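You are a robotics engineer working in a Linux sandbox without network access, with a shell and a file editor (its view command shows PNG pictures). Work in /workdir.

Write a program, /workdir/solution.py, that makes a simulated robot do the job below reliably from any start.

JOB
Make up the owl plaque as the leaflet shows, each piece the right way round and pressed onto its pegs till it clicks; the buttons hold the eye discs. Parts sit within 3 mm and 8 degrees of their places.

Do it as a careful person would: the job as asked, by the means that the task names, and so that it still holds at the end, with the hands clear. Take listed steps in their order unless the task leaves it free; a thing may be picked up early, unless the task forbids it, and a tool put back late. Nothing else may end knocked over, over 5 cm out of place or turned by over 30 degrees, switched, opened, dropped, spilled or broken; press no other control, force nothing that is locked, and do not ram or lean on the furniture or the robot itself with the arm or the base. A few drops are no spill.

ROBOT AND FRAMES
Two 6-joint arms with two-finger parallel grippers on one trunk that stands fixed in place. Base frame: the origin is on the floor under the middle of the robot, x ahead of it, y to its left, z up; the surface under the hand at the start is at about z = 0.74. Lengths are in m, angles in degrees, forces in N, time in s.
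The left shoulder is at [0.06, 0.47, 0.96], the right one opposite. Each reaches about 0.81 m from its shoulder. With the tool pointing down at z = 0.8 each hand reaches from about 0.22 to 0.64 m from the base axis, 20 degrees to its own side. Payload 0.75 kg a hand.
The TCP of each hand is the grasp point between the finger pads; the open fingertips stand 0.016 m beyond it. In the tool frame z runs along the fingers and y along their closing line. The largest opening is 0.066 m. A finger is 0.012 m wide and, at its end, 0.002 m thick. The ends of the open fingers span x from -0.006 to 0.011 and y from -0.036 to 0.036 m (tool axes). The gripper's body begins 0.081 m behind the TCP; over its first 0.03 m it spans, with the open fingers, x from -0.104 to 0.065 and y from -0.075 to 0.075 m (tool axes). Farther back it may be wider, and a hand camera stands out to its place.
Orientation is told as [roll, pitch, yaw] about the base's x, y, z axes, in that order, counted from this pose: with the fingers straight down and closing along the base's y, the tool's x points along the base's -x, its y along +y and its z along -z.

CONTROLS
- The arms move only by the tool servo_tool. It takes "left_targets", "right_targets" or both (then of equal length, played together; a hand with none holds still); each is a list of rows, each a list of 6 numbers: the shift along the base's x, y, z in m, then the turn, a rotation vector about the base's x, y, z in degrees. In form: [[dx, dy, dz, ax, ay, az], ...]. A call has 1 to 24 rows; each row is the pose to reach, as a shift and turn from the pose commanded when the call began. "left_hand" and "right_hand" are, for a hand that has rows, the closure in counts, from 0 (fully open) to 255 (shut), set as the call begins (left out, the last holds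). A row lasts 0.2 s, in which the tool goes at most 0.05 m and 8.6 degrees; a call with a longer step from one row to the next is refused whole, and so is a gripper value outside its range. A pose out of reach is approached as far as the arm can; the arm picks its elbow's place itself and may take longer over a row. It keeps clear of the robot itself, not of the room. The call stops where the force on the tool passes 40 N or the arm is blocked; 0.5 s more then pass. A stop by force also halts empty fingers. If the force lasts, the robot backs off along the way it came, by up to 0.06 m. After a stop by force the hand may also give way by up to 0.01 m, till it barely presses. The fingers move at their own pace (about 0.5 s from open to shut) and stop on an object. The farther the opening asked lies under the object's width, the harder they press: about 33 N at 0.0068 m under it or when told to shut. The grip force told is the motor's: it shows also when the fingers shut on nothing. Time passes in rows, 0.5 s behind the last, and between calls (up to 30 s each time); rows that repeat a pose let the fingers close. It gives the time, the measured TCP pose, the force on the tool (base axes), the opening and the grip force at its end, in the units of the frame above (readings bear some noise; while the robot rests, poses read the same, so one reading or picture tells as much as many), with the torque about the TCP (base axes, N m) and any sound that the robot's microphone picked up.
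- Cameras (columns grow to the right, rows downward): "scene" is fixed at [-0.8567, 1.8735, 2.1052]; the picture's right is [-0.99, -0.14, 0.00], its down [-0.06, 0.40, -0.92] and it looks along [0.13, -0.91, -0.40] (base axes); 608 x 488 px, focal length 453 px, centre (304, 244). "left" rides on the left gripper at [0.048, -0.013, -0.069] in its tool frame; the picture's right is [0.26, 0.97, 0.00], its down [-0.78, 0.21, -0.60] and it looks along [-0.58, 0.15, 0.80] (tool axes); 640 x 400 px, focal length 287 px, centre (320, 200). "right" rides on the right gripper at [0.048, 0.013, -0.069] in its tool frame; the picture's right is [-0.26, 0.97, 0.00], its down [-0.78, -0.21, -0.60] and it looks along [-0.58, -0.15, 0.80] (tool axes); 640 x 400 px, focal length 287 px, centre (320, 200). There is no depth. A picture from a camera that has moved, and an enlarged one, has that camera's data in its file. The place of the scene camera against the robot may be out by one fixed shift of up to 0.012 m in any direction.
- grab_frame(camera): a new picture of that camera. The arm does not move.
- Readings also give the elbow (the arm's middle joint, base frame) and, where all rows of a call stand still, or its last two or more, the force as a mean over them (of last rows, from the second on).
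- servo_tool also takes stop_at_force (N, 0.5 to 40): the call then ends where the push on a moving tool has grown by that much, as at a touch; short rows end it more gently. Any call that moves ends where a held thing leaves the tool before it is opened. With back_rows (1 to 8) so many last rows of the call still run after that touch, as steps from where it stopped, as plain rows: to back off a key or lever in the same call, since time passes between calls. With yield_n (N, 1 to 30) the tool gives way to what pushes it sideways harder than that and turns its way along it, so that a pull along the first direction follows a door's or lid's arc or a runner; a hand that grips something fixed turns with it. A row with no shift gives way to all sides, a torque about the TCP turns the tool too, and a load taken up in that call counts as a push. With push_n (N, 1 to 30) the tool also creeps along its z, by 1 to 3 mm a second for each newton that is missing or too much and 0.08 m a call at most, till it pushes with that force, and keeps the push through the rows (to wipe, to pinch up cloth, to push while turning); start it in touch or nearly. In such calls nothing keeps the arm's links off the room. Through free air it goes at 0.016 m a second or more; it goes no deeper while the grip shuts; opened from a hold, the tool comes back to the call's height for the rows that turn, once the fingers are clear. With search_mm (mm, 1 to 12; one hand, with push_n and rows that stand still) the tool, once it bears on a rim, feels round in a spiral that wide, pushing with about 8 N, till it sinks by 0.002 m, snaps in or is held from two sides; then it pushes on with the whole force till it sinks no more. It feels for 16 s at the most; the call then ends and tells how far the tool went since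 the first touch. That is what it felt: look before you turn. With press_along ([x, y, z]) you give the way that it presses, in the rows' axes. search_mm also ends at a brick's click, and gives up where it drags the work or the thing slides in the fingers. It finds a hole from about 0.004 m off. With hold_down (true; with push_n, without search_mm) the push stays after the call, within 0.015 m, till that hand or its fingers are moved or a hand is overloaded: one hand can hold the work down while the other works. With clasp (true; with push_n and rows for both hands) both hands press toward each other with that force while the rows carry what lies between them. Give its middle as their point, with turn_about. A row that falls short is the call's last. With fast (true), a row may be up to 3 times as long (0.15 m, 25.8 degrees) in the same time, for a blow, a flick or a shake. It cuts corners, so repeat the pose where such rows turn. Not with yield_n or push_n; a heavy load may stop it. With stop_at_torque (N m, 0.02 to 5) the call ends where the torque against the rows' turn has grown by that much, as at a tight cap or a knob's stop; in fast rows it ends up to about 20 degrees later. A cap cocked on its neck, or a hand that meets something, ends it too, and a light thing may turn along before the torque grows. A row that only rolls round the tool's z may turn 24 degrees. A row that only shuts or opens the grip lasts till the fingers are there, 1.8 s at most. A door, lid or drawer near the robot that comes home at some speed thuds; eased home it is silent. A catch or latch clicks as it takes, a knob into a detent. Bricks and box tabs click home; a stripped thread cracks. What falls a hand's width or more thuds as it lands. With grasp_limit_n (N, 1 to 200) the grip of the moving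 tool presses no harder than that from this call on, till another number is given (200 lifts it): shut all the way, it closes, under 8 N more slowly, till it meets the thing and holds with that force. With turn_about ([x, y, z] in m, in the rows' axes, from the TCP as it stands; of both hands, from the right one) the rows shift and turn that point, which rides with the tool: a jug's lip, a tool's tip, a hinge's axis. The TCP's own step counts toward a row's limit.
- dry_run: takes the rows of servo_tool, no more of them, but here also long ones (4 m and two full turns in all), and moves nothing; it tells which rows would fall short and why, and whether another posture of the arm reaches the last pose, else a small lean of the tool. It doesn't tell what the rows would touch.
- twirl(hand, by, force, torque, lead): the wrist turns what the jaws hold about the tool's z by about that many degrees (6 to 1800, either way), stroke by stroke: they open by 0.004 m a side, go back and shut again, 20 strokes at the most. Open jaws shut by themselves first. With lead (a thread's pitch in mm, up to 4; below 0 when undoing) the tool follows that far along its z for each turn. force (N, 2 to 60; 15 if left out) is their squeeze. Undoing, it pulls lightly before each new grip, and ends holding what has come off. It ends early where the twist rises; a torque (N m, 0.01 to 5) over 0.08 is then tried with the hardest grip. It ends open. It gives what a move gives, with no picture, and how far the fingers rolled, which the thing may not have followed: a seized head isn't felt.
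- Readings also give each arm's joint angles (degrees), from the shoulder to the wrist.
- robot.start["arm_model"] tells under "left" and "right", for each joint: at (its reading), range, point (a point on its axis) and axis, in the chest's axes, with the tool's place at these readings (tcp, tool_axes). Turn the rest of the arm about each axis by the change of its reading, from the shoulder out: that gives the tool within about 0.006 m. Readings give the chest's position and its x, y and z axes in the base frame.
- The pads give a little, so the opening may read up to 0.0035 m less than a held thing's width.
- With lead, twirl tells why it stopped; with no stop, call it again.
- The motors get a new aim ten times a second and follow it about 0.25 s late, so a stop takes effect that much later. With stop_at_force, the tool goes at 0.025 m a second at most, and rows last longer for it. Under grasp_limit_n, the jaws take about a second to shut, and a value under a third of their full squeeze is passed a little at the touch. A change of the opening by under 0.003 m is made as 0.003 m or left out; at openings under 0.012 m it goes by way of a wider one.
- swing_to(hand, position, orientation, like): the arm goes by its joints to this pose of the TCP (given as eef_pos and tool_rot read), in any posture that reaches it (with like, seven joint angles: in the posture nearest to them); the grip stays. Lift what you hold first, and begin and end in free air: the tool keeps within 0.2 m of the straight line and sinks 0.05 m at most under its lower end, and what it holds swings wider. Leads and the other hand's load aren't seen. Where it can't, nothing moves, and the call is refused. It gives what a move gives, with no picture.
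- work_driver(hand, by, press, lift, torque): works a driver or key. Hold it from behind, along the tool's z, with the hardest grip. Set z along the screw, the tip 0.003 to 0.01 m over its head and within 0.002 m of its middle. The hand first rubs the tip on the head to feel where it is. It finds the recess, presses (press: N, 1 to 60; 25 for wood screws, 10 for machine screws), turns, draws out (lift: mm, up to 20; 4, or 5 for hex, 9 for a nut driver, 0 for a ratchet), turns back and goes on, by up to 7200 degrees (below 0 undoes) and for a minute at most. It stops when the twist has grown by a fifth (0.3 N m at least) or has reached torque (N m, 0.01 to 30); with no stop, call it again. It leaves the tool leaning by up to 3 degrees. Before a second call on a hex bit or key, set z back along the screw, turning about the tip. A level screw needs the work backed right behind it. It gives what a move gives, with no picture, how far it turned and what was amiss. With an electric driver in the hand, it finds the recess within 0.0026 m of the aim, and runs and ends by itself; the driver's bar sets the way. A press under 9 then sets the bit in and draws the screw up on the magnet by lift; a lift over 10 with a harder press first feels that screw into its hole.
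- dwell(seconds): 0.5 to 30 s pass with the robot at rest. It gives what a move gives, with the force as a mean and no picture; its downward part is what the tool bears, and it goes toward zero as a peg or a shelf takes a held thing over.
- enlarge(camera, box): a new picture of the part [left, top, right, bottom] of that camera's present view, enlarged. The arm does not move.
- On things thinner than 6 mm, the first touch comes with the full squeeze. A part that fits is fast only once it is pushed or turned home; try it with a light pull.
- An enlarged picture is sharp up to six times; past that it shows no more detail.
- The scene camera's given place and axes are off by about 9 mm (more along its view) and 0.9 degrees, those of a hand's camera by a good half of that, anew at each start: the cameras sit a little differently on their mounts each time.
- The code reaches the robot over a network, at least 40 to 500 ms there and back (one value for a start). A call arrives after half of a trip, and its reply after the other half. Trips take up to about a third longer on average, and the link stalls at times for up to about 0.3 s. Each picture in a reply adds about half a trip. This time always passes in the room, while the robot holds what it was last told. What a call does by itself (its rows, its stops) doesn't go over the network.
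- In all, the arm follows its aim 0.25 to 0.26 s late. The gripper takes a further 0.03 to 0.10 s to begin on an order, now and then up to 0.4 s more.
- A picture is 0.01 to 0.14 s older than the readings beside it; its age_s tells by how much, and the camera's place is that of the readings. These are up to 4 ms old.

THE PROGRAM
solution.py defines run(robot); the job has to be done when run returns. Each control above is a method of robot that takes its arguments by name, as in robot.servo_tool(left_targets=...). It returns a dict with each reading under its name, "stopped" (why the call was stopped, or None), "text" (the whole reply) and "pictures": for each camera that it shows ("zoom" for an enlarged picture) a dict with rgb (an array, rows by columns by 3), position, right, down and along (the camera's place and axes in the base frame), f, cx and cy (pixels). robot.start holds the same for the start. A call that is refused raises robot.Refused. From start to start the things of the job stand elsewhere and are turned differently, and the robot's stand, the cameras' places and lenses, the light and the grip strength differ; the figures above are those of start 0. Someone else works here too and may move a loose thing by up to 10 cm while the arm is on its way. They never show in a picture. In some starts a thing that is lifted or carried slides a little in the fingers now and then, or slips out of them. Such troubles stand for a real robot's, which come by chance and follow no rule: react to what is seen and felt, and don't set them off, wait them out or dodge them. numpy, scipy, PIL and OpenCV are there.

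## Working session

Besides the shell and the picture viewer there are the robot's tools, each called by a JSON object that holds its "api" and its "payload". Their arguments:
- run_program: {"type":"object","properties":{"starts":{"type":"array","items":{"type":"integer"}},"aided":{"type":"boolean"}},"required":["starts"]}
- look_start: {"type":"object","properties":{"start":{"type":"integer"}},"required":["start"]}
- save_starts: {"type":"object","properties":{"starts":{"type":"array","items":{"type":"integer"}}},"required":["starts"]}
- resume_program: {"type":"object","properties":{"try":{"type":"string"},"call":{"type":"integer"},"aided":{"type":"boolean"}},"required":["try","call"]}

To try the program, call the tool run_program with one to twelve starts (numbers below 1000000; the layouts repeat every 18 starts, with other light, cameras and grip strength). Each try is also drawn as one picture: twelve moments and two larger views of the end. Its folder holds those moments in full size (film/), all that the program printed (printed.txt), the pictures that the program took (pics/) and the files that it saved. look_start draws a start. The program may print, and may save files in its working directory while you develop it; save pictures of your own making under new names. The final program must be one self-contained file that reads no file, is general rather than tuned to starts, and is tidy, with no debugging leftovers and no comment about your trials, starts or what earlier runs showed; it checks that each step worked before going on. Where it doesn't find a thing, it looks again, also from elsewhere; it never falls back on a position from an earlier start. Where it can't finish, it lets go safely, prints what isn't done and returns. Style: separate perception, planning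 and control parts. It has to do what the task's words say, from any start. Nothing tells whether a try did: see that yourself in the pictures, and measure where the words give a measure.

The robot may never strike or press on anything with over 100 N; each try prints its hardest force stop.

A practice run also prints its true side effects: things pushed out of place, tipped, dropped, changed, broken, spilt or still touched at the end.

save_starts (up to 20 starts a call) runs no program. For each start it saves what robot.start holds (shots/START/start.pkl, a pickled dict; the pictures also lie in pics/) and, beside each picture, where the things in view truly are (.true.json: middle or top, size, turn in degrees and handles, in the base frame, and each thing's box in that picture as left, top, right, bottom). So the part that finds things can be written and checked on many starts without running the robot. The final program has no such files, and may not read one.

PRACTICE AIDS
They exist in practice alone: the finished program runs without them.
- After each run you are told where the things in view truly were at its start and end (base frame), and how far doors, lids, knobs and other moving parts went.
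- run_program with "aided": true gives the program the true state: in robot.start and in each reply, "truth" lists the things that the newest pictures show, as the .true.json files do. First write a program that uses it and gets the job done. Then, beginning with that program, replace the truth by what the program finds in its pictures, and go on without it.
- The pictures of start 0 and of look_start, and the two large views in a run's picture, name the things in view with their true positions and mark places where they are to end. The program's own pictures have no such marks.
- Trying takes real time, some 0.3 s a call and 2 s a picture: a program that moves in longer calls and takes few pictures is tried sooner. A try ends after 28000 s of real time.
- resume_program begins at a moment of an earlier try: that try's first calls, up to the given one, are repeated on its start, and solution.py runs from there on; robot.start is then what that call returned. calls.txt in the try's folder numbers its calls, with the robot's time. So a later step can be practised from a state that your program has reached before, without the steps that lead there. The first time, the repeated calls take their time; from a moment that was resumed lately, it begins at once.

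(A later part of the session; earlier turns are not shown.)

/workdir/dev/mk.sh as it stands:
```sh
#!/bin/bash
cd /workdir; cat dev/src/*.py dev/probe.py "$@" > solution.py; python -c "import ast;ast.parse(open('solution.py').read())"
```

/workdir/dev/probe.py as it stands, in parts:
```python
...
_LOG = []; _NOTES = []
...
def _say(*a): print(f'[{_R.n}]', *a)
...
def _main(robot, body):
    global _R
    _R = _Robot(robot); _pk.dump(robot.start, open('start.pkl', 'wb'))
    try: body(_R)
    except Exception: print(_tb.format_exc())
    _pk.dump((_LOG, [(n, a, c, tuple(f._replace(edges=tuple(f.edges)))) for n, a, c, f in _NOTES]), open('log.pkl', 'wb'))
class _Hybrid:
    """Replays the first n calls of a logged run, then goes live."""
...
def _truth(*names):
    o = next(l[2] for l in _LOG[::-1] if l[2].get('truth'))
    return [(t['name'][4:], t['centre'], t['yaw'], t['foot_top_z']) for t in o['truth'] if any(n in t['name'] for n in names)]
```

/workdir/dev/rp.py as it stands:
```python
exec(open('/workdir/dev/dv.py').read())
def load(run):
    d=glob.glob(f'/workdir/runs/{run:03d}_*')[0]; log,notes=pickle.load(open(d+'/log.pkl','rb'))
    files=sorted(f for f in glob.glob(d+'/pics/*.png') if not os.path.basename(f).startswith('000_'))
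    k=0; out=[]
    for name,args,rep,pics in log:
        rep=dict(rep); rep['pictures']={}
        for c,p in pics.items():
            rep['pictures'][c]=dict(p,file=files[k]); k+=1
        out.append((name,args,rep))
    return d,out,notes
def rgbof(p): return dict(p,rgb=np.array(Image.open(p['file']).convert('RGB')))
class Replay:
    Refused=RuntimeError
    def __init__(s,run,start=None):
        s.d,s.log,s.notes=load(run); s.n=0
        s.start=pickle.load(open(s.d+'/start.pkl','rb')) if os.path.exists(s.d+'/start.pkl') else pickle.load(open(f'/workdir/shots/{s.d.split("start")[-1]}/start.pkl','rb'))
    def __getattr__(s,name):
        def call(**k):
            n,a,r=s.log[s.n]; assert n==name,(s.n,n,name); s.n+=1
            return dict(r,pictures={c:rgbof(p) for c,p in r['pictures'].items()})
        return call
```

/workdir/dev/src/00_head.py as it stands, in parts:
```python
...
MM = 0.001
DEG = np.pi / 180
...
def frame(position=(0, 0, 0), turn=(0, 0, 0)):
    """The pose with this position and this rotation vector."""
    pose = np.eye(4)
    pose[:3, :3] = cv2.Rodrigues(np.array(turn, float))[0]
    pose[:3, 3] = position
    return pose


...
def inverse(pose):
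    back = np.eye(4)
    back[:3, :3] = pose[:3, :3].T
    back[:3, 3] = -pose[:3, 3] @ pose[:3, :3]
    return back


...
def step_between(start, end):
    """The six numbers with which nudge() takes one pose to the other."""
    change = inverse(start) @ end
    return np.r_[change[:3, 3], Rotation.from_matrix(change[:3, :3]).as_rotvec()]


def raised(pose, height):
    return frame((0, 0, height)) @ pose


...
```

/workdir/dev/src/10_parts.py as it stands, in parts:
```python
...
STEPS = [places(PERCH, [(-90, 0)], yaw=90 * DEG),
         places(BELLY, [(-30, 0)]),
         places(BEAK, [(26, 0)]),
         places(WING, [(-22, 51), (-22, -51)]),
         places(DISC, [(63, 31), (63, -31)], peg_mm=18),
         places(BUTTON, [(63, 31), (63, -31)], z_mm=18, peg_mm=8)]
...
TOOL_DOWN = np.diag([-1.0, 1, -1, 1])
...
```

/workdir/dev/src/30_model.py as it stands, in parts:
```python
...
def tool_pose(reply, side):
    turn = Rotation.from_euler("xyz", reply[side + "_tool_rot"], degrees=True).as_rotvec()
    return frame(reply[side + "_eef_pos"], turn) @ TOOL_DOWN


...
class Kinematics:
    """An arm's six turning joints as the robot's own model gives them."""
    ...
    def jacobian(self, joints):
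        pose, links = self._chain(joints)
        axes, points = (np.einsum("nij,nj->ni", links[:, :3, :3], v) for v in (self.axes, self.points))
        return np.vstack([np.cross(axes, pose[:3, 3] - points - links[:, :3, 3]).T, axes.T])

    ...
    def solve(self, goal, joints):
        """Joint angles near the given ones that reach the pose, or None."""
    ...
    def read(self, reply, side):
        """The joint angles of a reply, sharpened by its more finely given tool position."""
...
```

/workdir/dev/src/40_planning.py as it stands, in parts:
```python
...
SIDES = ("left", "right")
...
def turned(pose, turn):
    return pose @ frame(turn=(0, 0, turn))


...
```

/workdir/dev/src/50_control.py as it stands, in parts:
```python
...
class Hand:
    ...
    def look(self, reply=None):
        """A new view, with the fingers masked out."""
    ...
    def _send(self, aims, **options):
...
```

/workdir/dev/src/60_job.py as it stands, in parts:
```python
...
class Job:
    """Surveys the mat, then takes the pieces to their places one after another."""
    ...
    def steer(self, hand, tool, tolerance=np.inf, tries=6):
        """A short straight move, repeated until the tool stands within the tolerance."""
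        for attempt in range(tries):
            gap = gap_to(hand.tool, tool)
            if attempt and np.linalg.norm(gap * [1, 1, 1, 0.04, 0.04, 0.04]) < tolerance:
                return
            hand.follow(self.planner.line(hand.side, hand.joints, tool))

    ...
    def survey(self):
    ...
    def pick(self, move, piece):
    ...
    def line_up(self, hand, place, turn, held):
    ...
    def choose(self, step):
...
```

```bash
cd /workdir; sed -n '/^-----/,$p' runs/015_start3/printed.txt | cut -c1-530 | head -18
```

```text
-----
  [72] servo_tool stopped=None ['the right tool went since the first touch: [-0.0002, -0.0003, -0.0008]']
[72] search [ 2.77  0.42 -0.82 -0.61 -1.36  0.23] F [4.0, 12.8, 8.5] [-0.39, 0.16, 0.03] e [ 0.07  0.48 -1.94 -0.13  3.95  0.53] [('back board', [0.38, 0.012, 0.753], -90.0, [0.74, 0.766]), ('perch', [0.282, 0.012, 0.765], 90.0, [0.759, 0.771])]
[73] still [ 2.57  0.43 -0.81 -0.61 -1.35  0.23] F [2.9, 12.5, 8.8] [-0.38, 0.13, 0.01] e [ 0.08  0.51 -2.   -0.13  3.97  0.53] [('back board', [0.38, 0.012, 0.753], -90.0, [0.74, 0.766]), ('perch', [0.282, 0.012, 0.765], 90.0, [0.759, 0.771])]
  [74] servo_tool stopped=None ['heard: snap']
[74] yield [ 6.59 -1.54 -3.3  -1.13 -2.48 -0.05] F [-6.5, -9.4, 31.4] [-0.6, 0.36, -0.06] e [ 0.09  0.29 -2.11 -0.07  5.55  0.23] [('back board', [0.38, 0.012, 0.753], -90.0, [0.74, 0.766]), ('perch', [0.282, 0.012, 0.765], 90.0, [0.759, 0.771])]
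[75] yield [ 7.03 -1.78 -3.32 -1.2  -2.59 -0.05] F [-2.7, -2.9, 30.1] [-0.62, 0.42, -0.07] e [ 0.09  0.28 -2.11 -0.05  5.69  0.22] [('back board', [0.38, 0.012, 0.753], -90.0, [0.74, 0.766]), ('perch', [0.282, 0.012, 0.765], 90.0, [0.759, 0.771])]
```

```bash
cd /workdir; grep -c heard runs/01[1-5]_start3/printed.txt; python - <<'E'
exec(open('/workdir/dev/rp.py').read())
d,log,notes=load(15)
for i in (71,72,73,74):
    r=log[i][2]; print(i+1,r['clock'],r['right_eef_pos'],r['right_tool_rot'],r.get('right_mean force'),[k for k in r if not k.startswith(('left','right','chest'))], r.get('heard'))
E
cat > dev/x3.py <<'E'
def _body(robot):
    job = Job(robot); job.survey()
    move, piece, place = job.choose(STEPS[0])
    hand, held = job.pick(move, piece)
    held = job.line_up(hand, place, move.turn, held)
    seat = turned(job.scene.board @ place.pose, move.turn)
    def state(tag):
        o = _LOG[-1][2]; _say(tag, step_between(seat, hand.tool @ held) / _UNIT, 'F', o.get(hand.side + '_contact_force'), o.get(hand.side + '_torque'), 'e', (hand.aim - hand.joints - hand.droop) / DEG, _truth('perch', 'board'))
    print('-----')
    K = np.array([3, 1.5, 6, 1.2, 5, 0.6]) / DEG
    for h in (8, 7, 6, 5, 4, 3, 2, 1):
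        job.steer(hand, raised(seat, h * MM) @ inverse(held), tries=1); state(f'h {h}')
    q = hand.joints; J = hand.arm.jacobian(q)
    for f in range(1, 13):
        tau = J.T @ [0, 0, -f, 0, 0, 0]
        hand._send([q + hand.droop + tau / K + hand.SLACK * np.tanh(tau / K / hand.SLACK)] * 3); state(f'push {f}')
    hand.look()
def run(robot): _main(_Hybrid(robot, 11, 71), _body)
E
dev/mk.sh dev/x3.py
```

```text
runs/011_start3/printed.txt:0
runs/012_start3/printed.txt:0
runs/013_start3/printed.txt:0
runs/014_start3/printed.txt:0
runs/015_start3/printed.txt:1Traceback (most recent call last):
  File "<stdin>", line 2, in <module>
  File "<string>", line 9, in load
IndexError: list index out of range
```

{"api": "resume_program", "payload": {"try": "011_start3", "call": 71, "aided": true}}

```text
start 3: the program ran to its end; ended at 167 s after 21 calls; force stops 0; side effects: owl back is still touched; owl perch is still touched; picture: runs/016_start3/film.png
truly, at the start (base frame, m): owl back board middle [0.38, 0.012, 0.753], turned -90.0 degrees; eye disc middle [0.347, 0.258, 0.745], turned -118.0 degrees; eye disc middle [0.292, -0.271, 0.745], turned 53.0 degrees; owl perch middle [0.375, -0.178, 0.745], turned 29.0 degrees; owl belly middle [0.377, 0.163, 0.745], turned -141.0 degrees; owl beak middle [0.505, 0.134, 0.745], turned -177.0 degrees; owl wing middle [0.456, 0.287, 0.745], turned 118.0 degrees; owl wing middle [0.504, -0.301, 0.745], turned 28.0 degrees; eye button middle [0.538, -0.136, 0.745], turned -1.0 degrees; eye button middle [0.531, -0.032, 0.745], turned -179.0 degrees
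truly, at the end (base frame, m): owl back board middle [0.381, 0.012, 0.753], turned -90.0 degrees; eye disc middle [0.347, 0.258, 0.745], turned -118.0 degrees; eye disc middle [0.292, -0.271, 0.745], turned 53.0 degrees; owl perch middle [0.283, 0.013, 0.755], turned 90.0 degrees; owl belly middle [0.377, 0.163, 0.745], turned -141.0 degrees; owl beak middle [0.505, 0.134, 0.745], turned -177.0 degrees; owl wing middle [0.456, 0.287, 0.745], turned 118.0 degrees; bead box middle [0.238, 0.535, 0.749], turned -82.0 degrees; ribbon reel middle [0.388, 0.585, 0.749], turned -110.0 degrees; pink mailer right inner wall middle [0.266, 0.626, 0.741], turned to 0.0 degrees (shut 90.0, open 0.0); pink mailer right wall top middle [0.266, 0.66, 0.741], turned to 0.0 degrees (shut 90.0, open 0.0); pink mailer right outer wall middle [0.266, 0.695, 0.741], turned to -0.0 degrees (shut 90.0, open 0.0); pink mailer right back ear middle [0.355, 0.704, 0.741], turned to 0.0 degrees (shut 90.0, open 0.0); pink mailer right front ear middle [0.176, 0.704, 0.741], turned to -0.0 degrees (shut 90.0, open 0.0); owl leaflet middle [0.682, 0.02, 0.873], turned -90.0 degrees; pink mailer right lid wing middle [0.446, 0.715, 0.741], turned to 0.0 degrees (shut 90.0, open 0.0)
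truly, parts that move: pink mailer right inner wall turns from 90 (shut) to 0 (open) degrees: 0 at the start, 0 to 0 on the way, 0 at the end; pink mailer right wall top turns from 90 (shut) to 0 (open) degrees: 0 at the start, 0 to 0 on the way, 0 at the end; pink mailer right outer wall turns from 90 (shut) to 0 (open) degrees: -0 at the start, -0 to -0 on the way, -0 at the end; pink mailer right back ear turns from 90 (shut) to 0 (open) degrees: 0 at the start, 0 to 0 on the way, 0 at the end; pink mailer right front ear turns from 90 (shut) to 0 (open) degrees: -0 at the start, -0 to -0 on the way, -0 at the end; pink mailer right lid wing turns from 90 (shut) to 0 (open) degrees: 0 at the start, 0 to 0 on the way, 0 at the end
16 -0.1  -0.08] F [-3.6, -7.7, 10.4] [0.22, -0.06, -0.04] e [-0.04  1.59  0.36 -0.01  0.    0.09] [('back board', [0.381, 0.012, 0.753], -90.0, [0.74, 0.766]), ('perch', [0.283, 0.013, 0.756], 90.0, [0.75, 0.761])]
[83] push 4 [ 0.7  -0.29 -0.2  -0.11 -0.14 -0.05] F [-0.6, -1.7, 15.2] [-0.36, -0.02, -0.01] e [-0.02  2.    0.46 -0.07  0.01  0.17] [('back board', [0.381, 0.012, 0.753], -90.0, [0.74, 0.766]), ('perch', [0.283, 0.013, 0.756], 90.0, [0.75, 0.761])]
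[84] push 5 [ 0.81 -0.27 -0.3  -0.07 -0.14 -0.07] F [-0.5, -0.8, 18.2] [-0.31, 0.01, -0.03] e [-0.01  2.35  0.6  -0.1  -0.01  0.18] [('back board', [0.381, 0.012, 0.753], -90.0, [0.74, 0.766]), ('perch', [0.283, 0.013, 0.756], 90.0, [0.75, 0.761])]
[85] push 6 [ 0.91 -0.28 -0.41 -0.07 -0.14 -0.06] F [-0.1, -2.3, 20.3] [-0.33, 0.13, -0.05] e [-0.01  2.7   0.71 -0.09 -0.01  0.18] [('back board', [0.381, 0.012, 0.753], -90.0, [0.74, 0.766]), ('perch', [0.283, 0.013, 0.756], 90.0, [0.75, 0.761])]
  [86] servo_tool stopped=None ['heard: snap']
[86] push 7 [ 0.52 -0.22 -1.38  0.03 -0.09 -0.  ] F [-1.7, -3.8, 20.0] [-0.16, -0.02, 0.0] e [ 0.03  2.97  0.77 -0.16  0.01  0.32] [('back board', [0.381, 0.012, 0.753], -90.0, [0.74, 0.766]), ('perch', [0.283, 0.013, 0.755], 90.0, [0.749, 0.76])]
[87] push 8 [ 0.59 -0.18 -1.44  0.12  0.07 -0.  ] F [-2.9, -7.4, 25.0] [0.05, -0.07, -0.01] e [ 0.03  3.18  1.14 -0.17 -0.3   0.33] [('back board', [0.381, 0.012, 0.753], -90.0, [0.74, 0.766]), ('perch', [0.283, 0.013, 0.755], 90.0, [0.749, 0.76])]
[88] push 9 [ 0.72 -0.19 -1.94  0.11  0.02 -0.01] F [0.7, 3.3, 26.6] [-0.49, 0.05, -0.04] e [ 0.03  3.5   1.18 -0.18 -0.18  0.33] [('back board', [0.381, 0.012, 0.753], -90.0, [0.74, 0.766]), ('perch', [0.283, 0.013, 0.755], 90.0, [0.749, 0.76])]
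[89] push 10 [ 0.99 -0.2  -2.76  0.08 -0.07 -0.  ] F [0.3, 2.8, 27.8] [-0.37, 0.19, -0.04] e [ 0.02  3.8   1.19 -0.17  0.03  0.33] [('back board', [0.381, 0.012, 0.753], -90.0, [0.74, 0.766]), ('perch', [0.283, 0.013, 0.755], 90.0, [0.749, 0.76])]
[90] push 11 [ 0.97  0.01 -3.47 -0.02 -0.02  0.05] F [1.7, 3.2, 30.7] [-0.36, 0.15, -0.06] e [-0.05  4.1   1.22 -0.04  0.12  0.26] [('back board', [0.381, 0.012, 0.753], -90.0, [0.74, 0.766]), ('perch', [0.283, 0.013, 0.755], 90.0, [0.749, 0.76])]
[91] push 12 [ 0.89  0.04 -3.56  0.02 -0.02  0.03] F [-3.9, -9.8, 32.8] [0.02, -0.06, -0.07] e [-0.03  4.46  1.27 -0.07  0.12  0.28] [('back board', [0.381, 0.012, 0.753], -90.0, [0.74, 0.766]), ('perch', [0.283, 0.013, 0.755], 90.0, [0.749, 0.76])]
```

```bash
cd /workdir; sed -n '/^-----/,$p' runs/016_start3/printed.txt | grep -v "steer left" | sed "s/'back board', //; s/, \[0.74, 0.766\]//" | cut -c1-280
```

```text
-----
[72] h 8 [ 0.95  0.11  6.32  0.08 -0.11  0.01] F [5.0, 13.8, -4.7] [-0.2, 0.05, 0.03] e [-0.18  0.05  0.5   0.15 -0.36 -0.17] [([0.38, 0.012, 0.753], -90.0), ('perch', [0.282, 0.014, 0.762], 90.0, [0.756, 0.768])]
[73] h 7 [ 3.   -2.1  14.09 -0.32 -0.96  0.  ] F [3.5, 7.4, -4.7] [0.16, -0.05, -0.01] e [-0.06 -0.49  0.42 -0.2  -0.3   0.2 ] [([0.38, 0.012, 0.753], -90.0), ('perch', [0.284, 0.015, 0.77], 90.0, [0.763, 0.776])]
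[74] h 6 [ 0.06 -1.17 12.64 -0.21 -0.21 -0.22] F [1.2, -0.8, 1.3] [0.18, -0.02, 0.01] e [ 0.18  0.8   0.37 -0.15  0.27  0.12] [([0.38, 0.012, 0.753], -90.0), ('perch', [0.284, 0.012, 0.768], 90.0, [0.763, 0.774])]
[75] h 5 [0.22 0.47 3.75 0.21 0.02 0.03] F [-3.6, -8.8, 3.2] [-0.21, 0.08, -0.02] e [ 0.18  0.78 -0.36  0.12 -0.44 -0.14] [([0.381, 0.012, 0.753], -90.0), ('perch', [0.282, 0.013, 0.759], 90.0, [0.754, 0.765])]
[76] h 4 [ 0.68 -0.2   3.89 -0.14 -0.01 -0.06] F [3.3, 6.8, -3.3] [0.12, 0.02, -0.01] e [ 0.12 -0.8   0.42 -0.14 -0.43  0.13] [([0.381, 0.012, 0.753], -90.0), ('perch', [0.282, 0.013, 0.759], 90.0, [0.754, 0.765])]
[77] h 3 [ 0.25  0.34  2.08 -0.05 -0.22 -0.02] F [5.7, 13.1, -4.6] [-0.26, 0.02, 0.0] e [-0.18 -0.74  0.3   0.18 -0.23 -0.21] [([0.381, 0.012, 0.753], -90.0), ('perch', [0.282, 0.013, 0.758], 90.0, [0.752, 0.763])]
[78] h 2 [-1.72  0.27  2.3  -0.    0.32  0.12] F [-4.3, -9.2, 1.6] [0.21, -0.02, 0.02] e [-0.18  0.8  -0.42 -0.14  0.34 -0.17] [([0.38, 0.011, 0.753], -90.0), ('perch', [0.282, 0.011, 0.758], 90.0, [0.752, 0.764])]
[79] h 1 [ 0.62 -0.83  1.26 -0.24 -0.2  -0.19] F [-4.3, -8.1, 2.4] [-0.19, 0.04, 0.01] e [-0.18  0.83 -0.45  0.2  -0.31  0.09] [([0.381, 0.012, 0.753], -90.0), ('perch', [0.283, 0.013, 0.757], 90.0, [0.751, 0.763])]
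[80] push 1 [ 0.85 -0.18  0.49 -0.08 -0.21 -0.17] F [1.1, 1.7, 1.9] [-0.15, -0.09, 0.02] e [-0.01  0.59  0.16 -0.16 -0.    0.09] [([0.381, 0.012, 0.753], -90.0), ('perch', [0.283, 0.013, 0.756], 90.0, [0.75, 0.762])]
[81] push 2 [ 0.59 -0.1  -0.01 -0.12 -0.13 -0.09] F [-2.6, -7.6, 6.8] [0.2, -0.2, -0.02] e [-0.04  1.15  0.22 -0.07  0.01  0.1 ] [([0.381, 0.012, 0.753], -90.0), ('perch', [0.283, 0.013, 0.756], 90.0, [0.75, 0.761])]
[82] push 3 [ 0.58 -0.32 -0.21 -0.16 -0.1  -0.08] F [-3.6, -7.7, 10.4] [0.22, -0.06, -0.04] e [-0.04  1.59  0.36 -0.01  0.    0.09] [([0.381, 0.012, 0.753], -90.0), ('perch', [0.283, 0.013, 0.756], 90.0, [0.75, 0.761])]
[83] push 4 [ 0.7  -0.29 -0.2  -0.11 -0.14 -0.05] F [-0.6, -1.7, 15.2] [-0.36, -0.02, -0.01] e [-0.02  2.    0.46 -0.07  0.01  0.17] [([0.381, 0.012, 0.753], -90.0), ('perch', [0.283, 0.013, 0.756], 90.0, [0.75, 0.761])]
[84] push 5 [ 0.81 -0.27 -0.3  -0.07 -0.14 -0.07] F [-0.5, -0.8, 18.2] [-0.31, 0.01, -0.03] e [-0.01  2.35  0.6  -0.1  -0.01  0.18] [([0.381, 0.012, 0.753], -90.0), ('perch', [0.283, 0.013, 0.756], 90.0, [0.75, 0.761])]
[85] push 6 [ 0.91 -0.28 -0.41 -0.07 -0.14 -0.06] F [-0.1, -2.3, 20.3] [-0.33, 0.13, -0.05] e [-0.01  2.7   0.71 -0.09 -0.01  0.18] [([0.381, 0.012, 0.753], -90.0), ('perch', [0.283, 0.013, 0.756], 90.0, [0.75, 0.761])]
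  [86] servo_tool stopped=None ['heard: snap']
[86] push 7 [ 0.52 -0.22 -1.38  0.03 -0.09 -0.  ] F [-1.7, -3.8, 20.0] [-0.16, -0.02, 0.0] e [ 0.03  2.97  0.77 -0.16  0.01  0.32] [([0.381, 0.012, 0.753], -90.0), ('perch', [0.283, 0.013, 0.755], 90.0, [0.749, 0.76])]
[87] push 8 [ 0.59 -0.18 -1.44  0.12  0.07 -0.  ] F [-2.9, -7.4, 25.0] [0.05, -0.07, -0.01] e [ 0.03  3.18  1.14 -0.17 -0.3   0.33] [([0.381, 0.012, 0.753], -90.0), ('perch', [0.283, 0.013, 0.755], 90.0, [0.749, 0.76])]
[88] push 9 [ 0.72 -0.19 -1.94  0.11  0.02 -0.01] F [0.7, 3.3, 26.6] [-0.49, 0.05, -0.04] e [ 0.03  3.5   1.18 -0.18 -0.18  0.33] [([0.381, 0.012, 0.753], -90.0), ('perch', [0.283, 0.013, 0.755], 90.0, [0.749, 0.76])]
[89] push 10 [ 0.99 -0.2  -2.76  0.08 -0.07 -0.  ] F [0.3, 2.8, 27.8] [-0.37, 0.19, -0.04] e [ 0.02  3.8   1.19 -0.17  0.03  0.33] [([0.381, 0.012, 0.753], -90.0), ('perch', [0.283, 0.013, 0.755], 90.0, [0.749, 0.76])]
[90] push 11 [ 0.97  0.01 -3.47 -0.02 -0.02  0.05] F [1.7, 3.2, 30.7] [-0.36, 0.15, -0.06] e [-0.05  4.1   1.22 -0.04  0.12  0.26] [([0.381, 0.012, 0.753], -90.0), ('perch', [0.283, 0.013, 0.755], 90.0, [0.749, 0.76])]
[91] push 12 [ 0.89  0.04 -3.56  0.02 -0.02  0.03] F [-3.9, -9.8, 32.8] [0.02, -0.06, -0.07] e [-0.03  4.46  1.27 -0.07  0.12  0.28] [([0.381, 0.012, 0.753], -90.0), ('perch', [0.283, 0.013, 0.755], 90.0, [0.749, 0.76])]
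```

```bash
cd /workdir; cat > /tmp/t5.py <<'E'
exec(open('dev/rp.py').read())
def series(run,start=3):
    d=glob.glob(f'/workdir/runs/{run:03d}_*')[0]; log=pickle.load(open(d+'/log.pkl','rb'))[0]; st=pickle.load(open(d+'/start.pkl','rb'))
    K={s:Kinematics(st,s) for s in SIDES}; cmd={s:tool_pose(st,s) for s in SIDES}; q={s:K[s].read(st,s) for s in SIDES}; out=[]
    for i,(n,a,r,p) in enumerate(log):
        if n=='swing_to':
            s=a['hand']; cmd[s]=frame(a['position'],Rotation.from_euler('xyz',a['orientation'],degrees=True).as_rotvec())@TOOL_DOWN
        elif n=='servo_tool':
            s='left' if 'left_targets' in a else 'right'; row=np.array(a[s+'_targets'][-1]); c=cmd[s].copy()
            c[:3,3]+=row[:3]; c[:3,:3]=Rotation.from_rotvec(row[3:]*DEG).as_matrix()@c[:3,:3]; cmd[s]=c
        else: continue
        q1=K[s].read(r,s); qc=K[s].solve(cmd[s],q1); J=K[s].jacobian(q1)
        tau=-J.T@np.r_[r[s+'_contact_force'],r[s+'_torque']]
        out.append((i+1,s,(q1-q[s])/DEG,(qc-q1)/DEG,tau,q1/DEG)); q[s]=q1
    return out
o=series(16)
for n,s,dq,e,tau,q in o:
    if n>36: print(n,s[0],'dq',dq,'e',e,'tau',tau)
E
python /tmp/t5.py
```

```text
37 r dq [-18.4  -15.67  29.78   9.2   -5.68 -29.84] e [ 0.2  -2.12  0.56  0.08 -0.24 -0.01] tau [-0.43 -0.43  2.23 -0.07  1.58  0.03]
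38 r dq [-0.01 -0.07  0.39  0.28 -0.1  -0.2 ] e [ 0.21 -2.05  0.17 -0.2  -0.15  0.19] tau [ 0.23 -0.35  2.57  0.14  1.61  0.01]
40 r dq [ 0.58  4.25  1.15 -0.81 -4.68 -0.01] e [ 0.15 -0.35  0.22  0.12 -0.19 -0.27] tau [-0.05  1.08  0.89 -0.04  0.08 -0.02]
41 r dq [-0.18  0.31 -0.39  0.47  0.67 -0.42] e [-0.24 -0.5  -0.5   0.31  0.05 -0.14] tau [-0.42 -0.3  -2.37 -0.07 -1.25  0.07]
42 r dq [-0.12 -0.29  0.25  0.14 -0.83  0.09] e [-0.23 -1.89  0.15  0.13 -0.31  0.25] tau [-0.14 -0.38  2.51 -0.    1.53  0.01]
44 r dq [-0.06  1.17  0.12 -0.51 -1.28  0.62] e [ 0.13 -0.15 -0.85  0.14 -0.13 -0.32] tau [ 0.16 -0.11 -1.99 -0.01 -1.33 -0.02]
46 r dq [ 0.08  1.33 -0.62  0.74 -0.77 -0.98] e [ 0.08 -0.32 -0.87  0.01 -0.06 -0.04] tau [-0.24  0.04 -2.19  0.   -1.52  0.04]
47 r dq [ 0.01 -0.18  0.12 -0.46  0.56  0.28] e [ 0.04 -1.89  0.1  -0.18  0.28  0.35] tau [ 0.07 -0.64  2.29 -0.05  1.73 -0.05]
48 r dq [-0.   -0.13  0.41  0.01 -0.79  0.3 ] e [ 0.01 -1.73 -0.04  0.25 -0.05  0.16] tau [ 0.08 -0.51  2.46  0.16  1.51  0.08]
49 r dq [ 0.01  0.22 -0.19  0.11  0.82 -0.09] e [-0.04 -0.26 -0.77  0.19  0.17 -0.23] tau [-0.11 -0.6  -2.82 -0.1  -1.42 -0.03]
50 r dq [-0.13 -0.05  0.02 -0.19 -0.69 -0.09] e [-0.14 -1.85  0.09 -0.02 -0.27 -0.18] tau [-0.19 -0.44  1.96 -0.07  1.2  -0.03]
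51 r dq [ 0.01 -0.13  0.15  0.31  0.38 -0.11] e [ 0.26 -1.74 -0.03  0.15  0.31  0.33] tau [-0.11 -0.8   2.05  0.02  1.65  0.02]
53 r dq [ 0.09 -0.06  0.04 -0.09  0.21  0.33] e [ 0.17 -1.68 -0.06  0.24  0.11  0.  ] tau [-0.12  1.29  2.28 -0.01  1.2   0.01]
55 r dq [ 0.04 -6.16 -1.06  0.31  7.61 -0.01] e [ 0.13 -1.97 -0.5  -0.11 -0.17  0.05] tau [-0.09 -2.11 -1.42 -0.07 -0.07 -0.03]
56 r dq [ 23.02  17.78 -33.06  -1.16  15.01 -37.92] e [-0.04 -0.49 -0.87 -0.09  0.17 -0.16] tau [ 0.16 -1.42 -3.58  0.   -2.24 -0.03]
58 r dq [-0.74  1.49  0.22  0.9  -2.3  -0.03] e [-0.03 -0.21 -0.36 -0.   -0.07 -0.11] tau [ 0.08  1.97  1.01  0.08 -0.1  -0.04]
59 r dq [ 0.26  0.31 -0.27 -0.38  0.91 -0.3 ] e [ 0.28 -0.29 -1.15 -0.19  0.42 -0.19] tau [ 0.55 -1.23 -3.4   0.08 -2.16 -0.03]
60 r dq [ 0.17  0.02 -0.37 -0.07 -0.44  0.11] e [ 0.16 -1.94 -0.83  0.34 -0.14  0.2 ] tau [ 0.1  -1.77 -0.88  0.05 -0.15 -0.  ]
61 r dq [-0.14 -0.03  0.12  0.41  0.62  0.12] e [-0.11 -1.97  0.05  0.09  0.17  0.14] tau [0.21 0.42 3.07 0.19 2.47 0.04]
63 r dq [ 0.15  1.05  0.4  -0.62 -1.7   0.2 ] e [ 0.22 -0.51  0.01 -0.14 -0.36  0.18] tau [-0.06  1.18  0.27 -0.04 -0.38 -0.01]
65 r dq [ 0.07  0.15  0.09 -0.09 -0.53  0.02] e [ 0.19 -0.33 -0.07 -0.07 -0.16  0.24] tau [ 0.48  2.44  1.83  0.14  0.4  -0.02]
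66 r dq [0.   0.16 0.   0.09 0.33 0.07] e [ 0.15 -0.36 -0.97  0.34  0.48  0.21] tau [-0.56 -0.45 -2.65 -0.09 -1.83  0.07]
67 r dq [ 0.02  0.13 -0.33  0.08 -0.5   0.3 ] e [ 0.09 -0.53 -0.74  0.31  0.07 -0.1 ] tau [ 0.2   0.49 -0.23  0.11 -0.5   0.  ]
68 r dq [ 0.   -0.27  0.48  0.31  0.75 -0.74] e [-0.22 -1.95 -0.24 -0.03  0.39  0.05] tau [-0.08 -0.37  2.97  0.06  2.7  -0.01]
69 r dq [-0.11 -0.04 -0.17 -0.45 -0.46  0.47] e [-0.17 -0.25 -1.06 -0.17 -0.22  0.25] tau [ 0.03 -0.99 -3.04 -0.11 -2.22 -0.03]
70 r dq [ 0.1   0.27 -0.38 -0.06  0.7   0.2 ] e [ 0.08 -0.39 -0.73  0.35 -0.02  0.01] tau [-0.08 -1.66 -3.76 -0.05 -2.28  0.  ]
72 r dq [-0.11  0.29  0.05  0.5  -0.78 -0.46] e [-0.22 -2.22  0.2   0.22 -0.47 -0.22] tau [-0.5  -0.02  3.42 -0.07  2.67  0.04]
73 r dq [-0.12 -0.95  0.23 -0.04 -0.21 -0.09] e [-0.1  -2.3   0.11 -0.22 -0.23  0.31] tau [ 0.16 -0.94  1.56  0.04  1.73 -0.02]
74 r dq [ 0.05  0.09  0.13 -0.22  0.51  0.36] e [ 0.21 -0.23 -0.01 -0.1   0.11  0.1 ] tau [0.76 0.83 0.45 0.21 0.13 0.  ]
75 r dq [ 0.05  1.09 -0.27  0.33 -0.45 -0.35] e [ 0.23 -0.44 -0.65  0.05 -0.62 -0.07] tau [ 0.11 -0.29 -2.55  0.   -2.09 -0.01]
76 r dq [ 0.08 -0.   -0.02 -0.35 -0.14  0.33] e [ 0.17 -2.12  0.31 -0.13 -0.63  0.09] tau [ 0.19 -0.26  1.73  0.02  1.57 -0.02]
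77 r dq [-0.03 -0.06  0.5   0.18 -0.61 -0.15] e [-0.16 -2.06  0.    0.17 -0.14 -0.26] tau [ 0.03 -0.02  3.33  0.12  2.55  0.01]
78 r dq [-0.02  0.02 -0.08 -0.19  0.58 -0.07] e [-0.17 -0.38 -0.94 -0.07  0.3  -0.22] tau [-0.18 -0.87 -2.8  -0.14 -1.81  0.01]
79 r dq [-0.01  0.18 -0.15 -0.01 -0.61  0.31] e [-0.17 -0.32 -1.01  0.43 -0.17 -0.12] tau [-0.41 -0.64 -2.62 -0.12 -1.98  0.02]
80 r dq [ 0.01  0.12 -0.07  0.17  0.01 -0.09] e [-0.   -0.55 -0.4   0.07  0.13 -0.12] tau [0.16 1.32 1.1  0.21 0.31 0.03]
81 r dq [ 0.03  0.04  0.03 -0.08 -0.01 -0.02] e [-0.03  0.   -0.34  0.16  0.15 -0.11] tau [ 0.36  2.41 -0.59  0.19 -1.27 -0.02]
82 r dq [-0.    0.05 -0.05 -0.05  0.02  0.01] e [-0.02  0.45 -0.2   0.22  0.14 -0.12] tau [-0.1   4.24  0.21 -0.07 -1.36 -0.05]
83 r dq [-0.02  0.01 -0.02  0.07 -0.01 -0.08] e [-0.01  0.86 -0.1   0.16  0.15 -0.04] tau [ 0.08  7.6   3.26  0.23 -0.53  0.01]
84 r dq [-0.01  0.04 -0.06  0.04  0.03 -0.01] e [ 0.    1.21  0.04  0.14  0.12 -0.03] tau [-0.05  9.44  4.41  0.15 -0.29 -0.02]
85 r dq [ 0.    0.03 -0.03  0.    0.    0.  ] e [-0.    1.55  0.15  0.14  0.12 -0.03] tau [ 0.5  10.28  4.51  0.22 -0.58 -0.04]
86 r dq [-0.04  0.1   0.02  0.08 -0.02 -0.14] e [0.04 1.82 0.21 0.07 0.15 0.11] tau [-0.03  9.94  3.95  0.15 -0.77  0.01]
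87 r dq [ 0.    0.16 -0.3   0.02  0.32 -0.01] e [ 0.04  2.03  0.58  0.06 -0.17  0.12] tau [ 0.16 12.14  4.25  0.17 -1.27 -0.01]
88 r dq [-0.    0.04  0.03  0.02 -0.12 -0.  ] e [ 0.04  2.36  0.62  0.06 -0.05  0.12] tau [-0.32 14.66  7.97  0.15  0.45 -0.02]
89 r dq [ 0.01  0.06  0.05  0.   -0.21  0.01] e [0.03 2.66 0.64 0.06 0.17 0.12] tau [-0.41 15.26  8.15 -0.04  0.41 -0.03]
90 r dq [ 0.06  0.06  0.03 -0.12 -0.08  0.06] e [-0.04  2.96  0.67  0.19  0.25  0.05] tau [ 0.22 17.04  9.28  0.21  0.64 -0.05]
91 r dq [-0.02  0.    0.01  0.05 -0.   -0.02] e [-0.02  3.32  0.71  0.16  0.26  0.07] tau [ 0.23 15.83  5.46  0.18 -1.74 -0.07]
```

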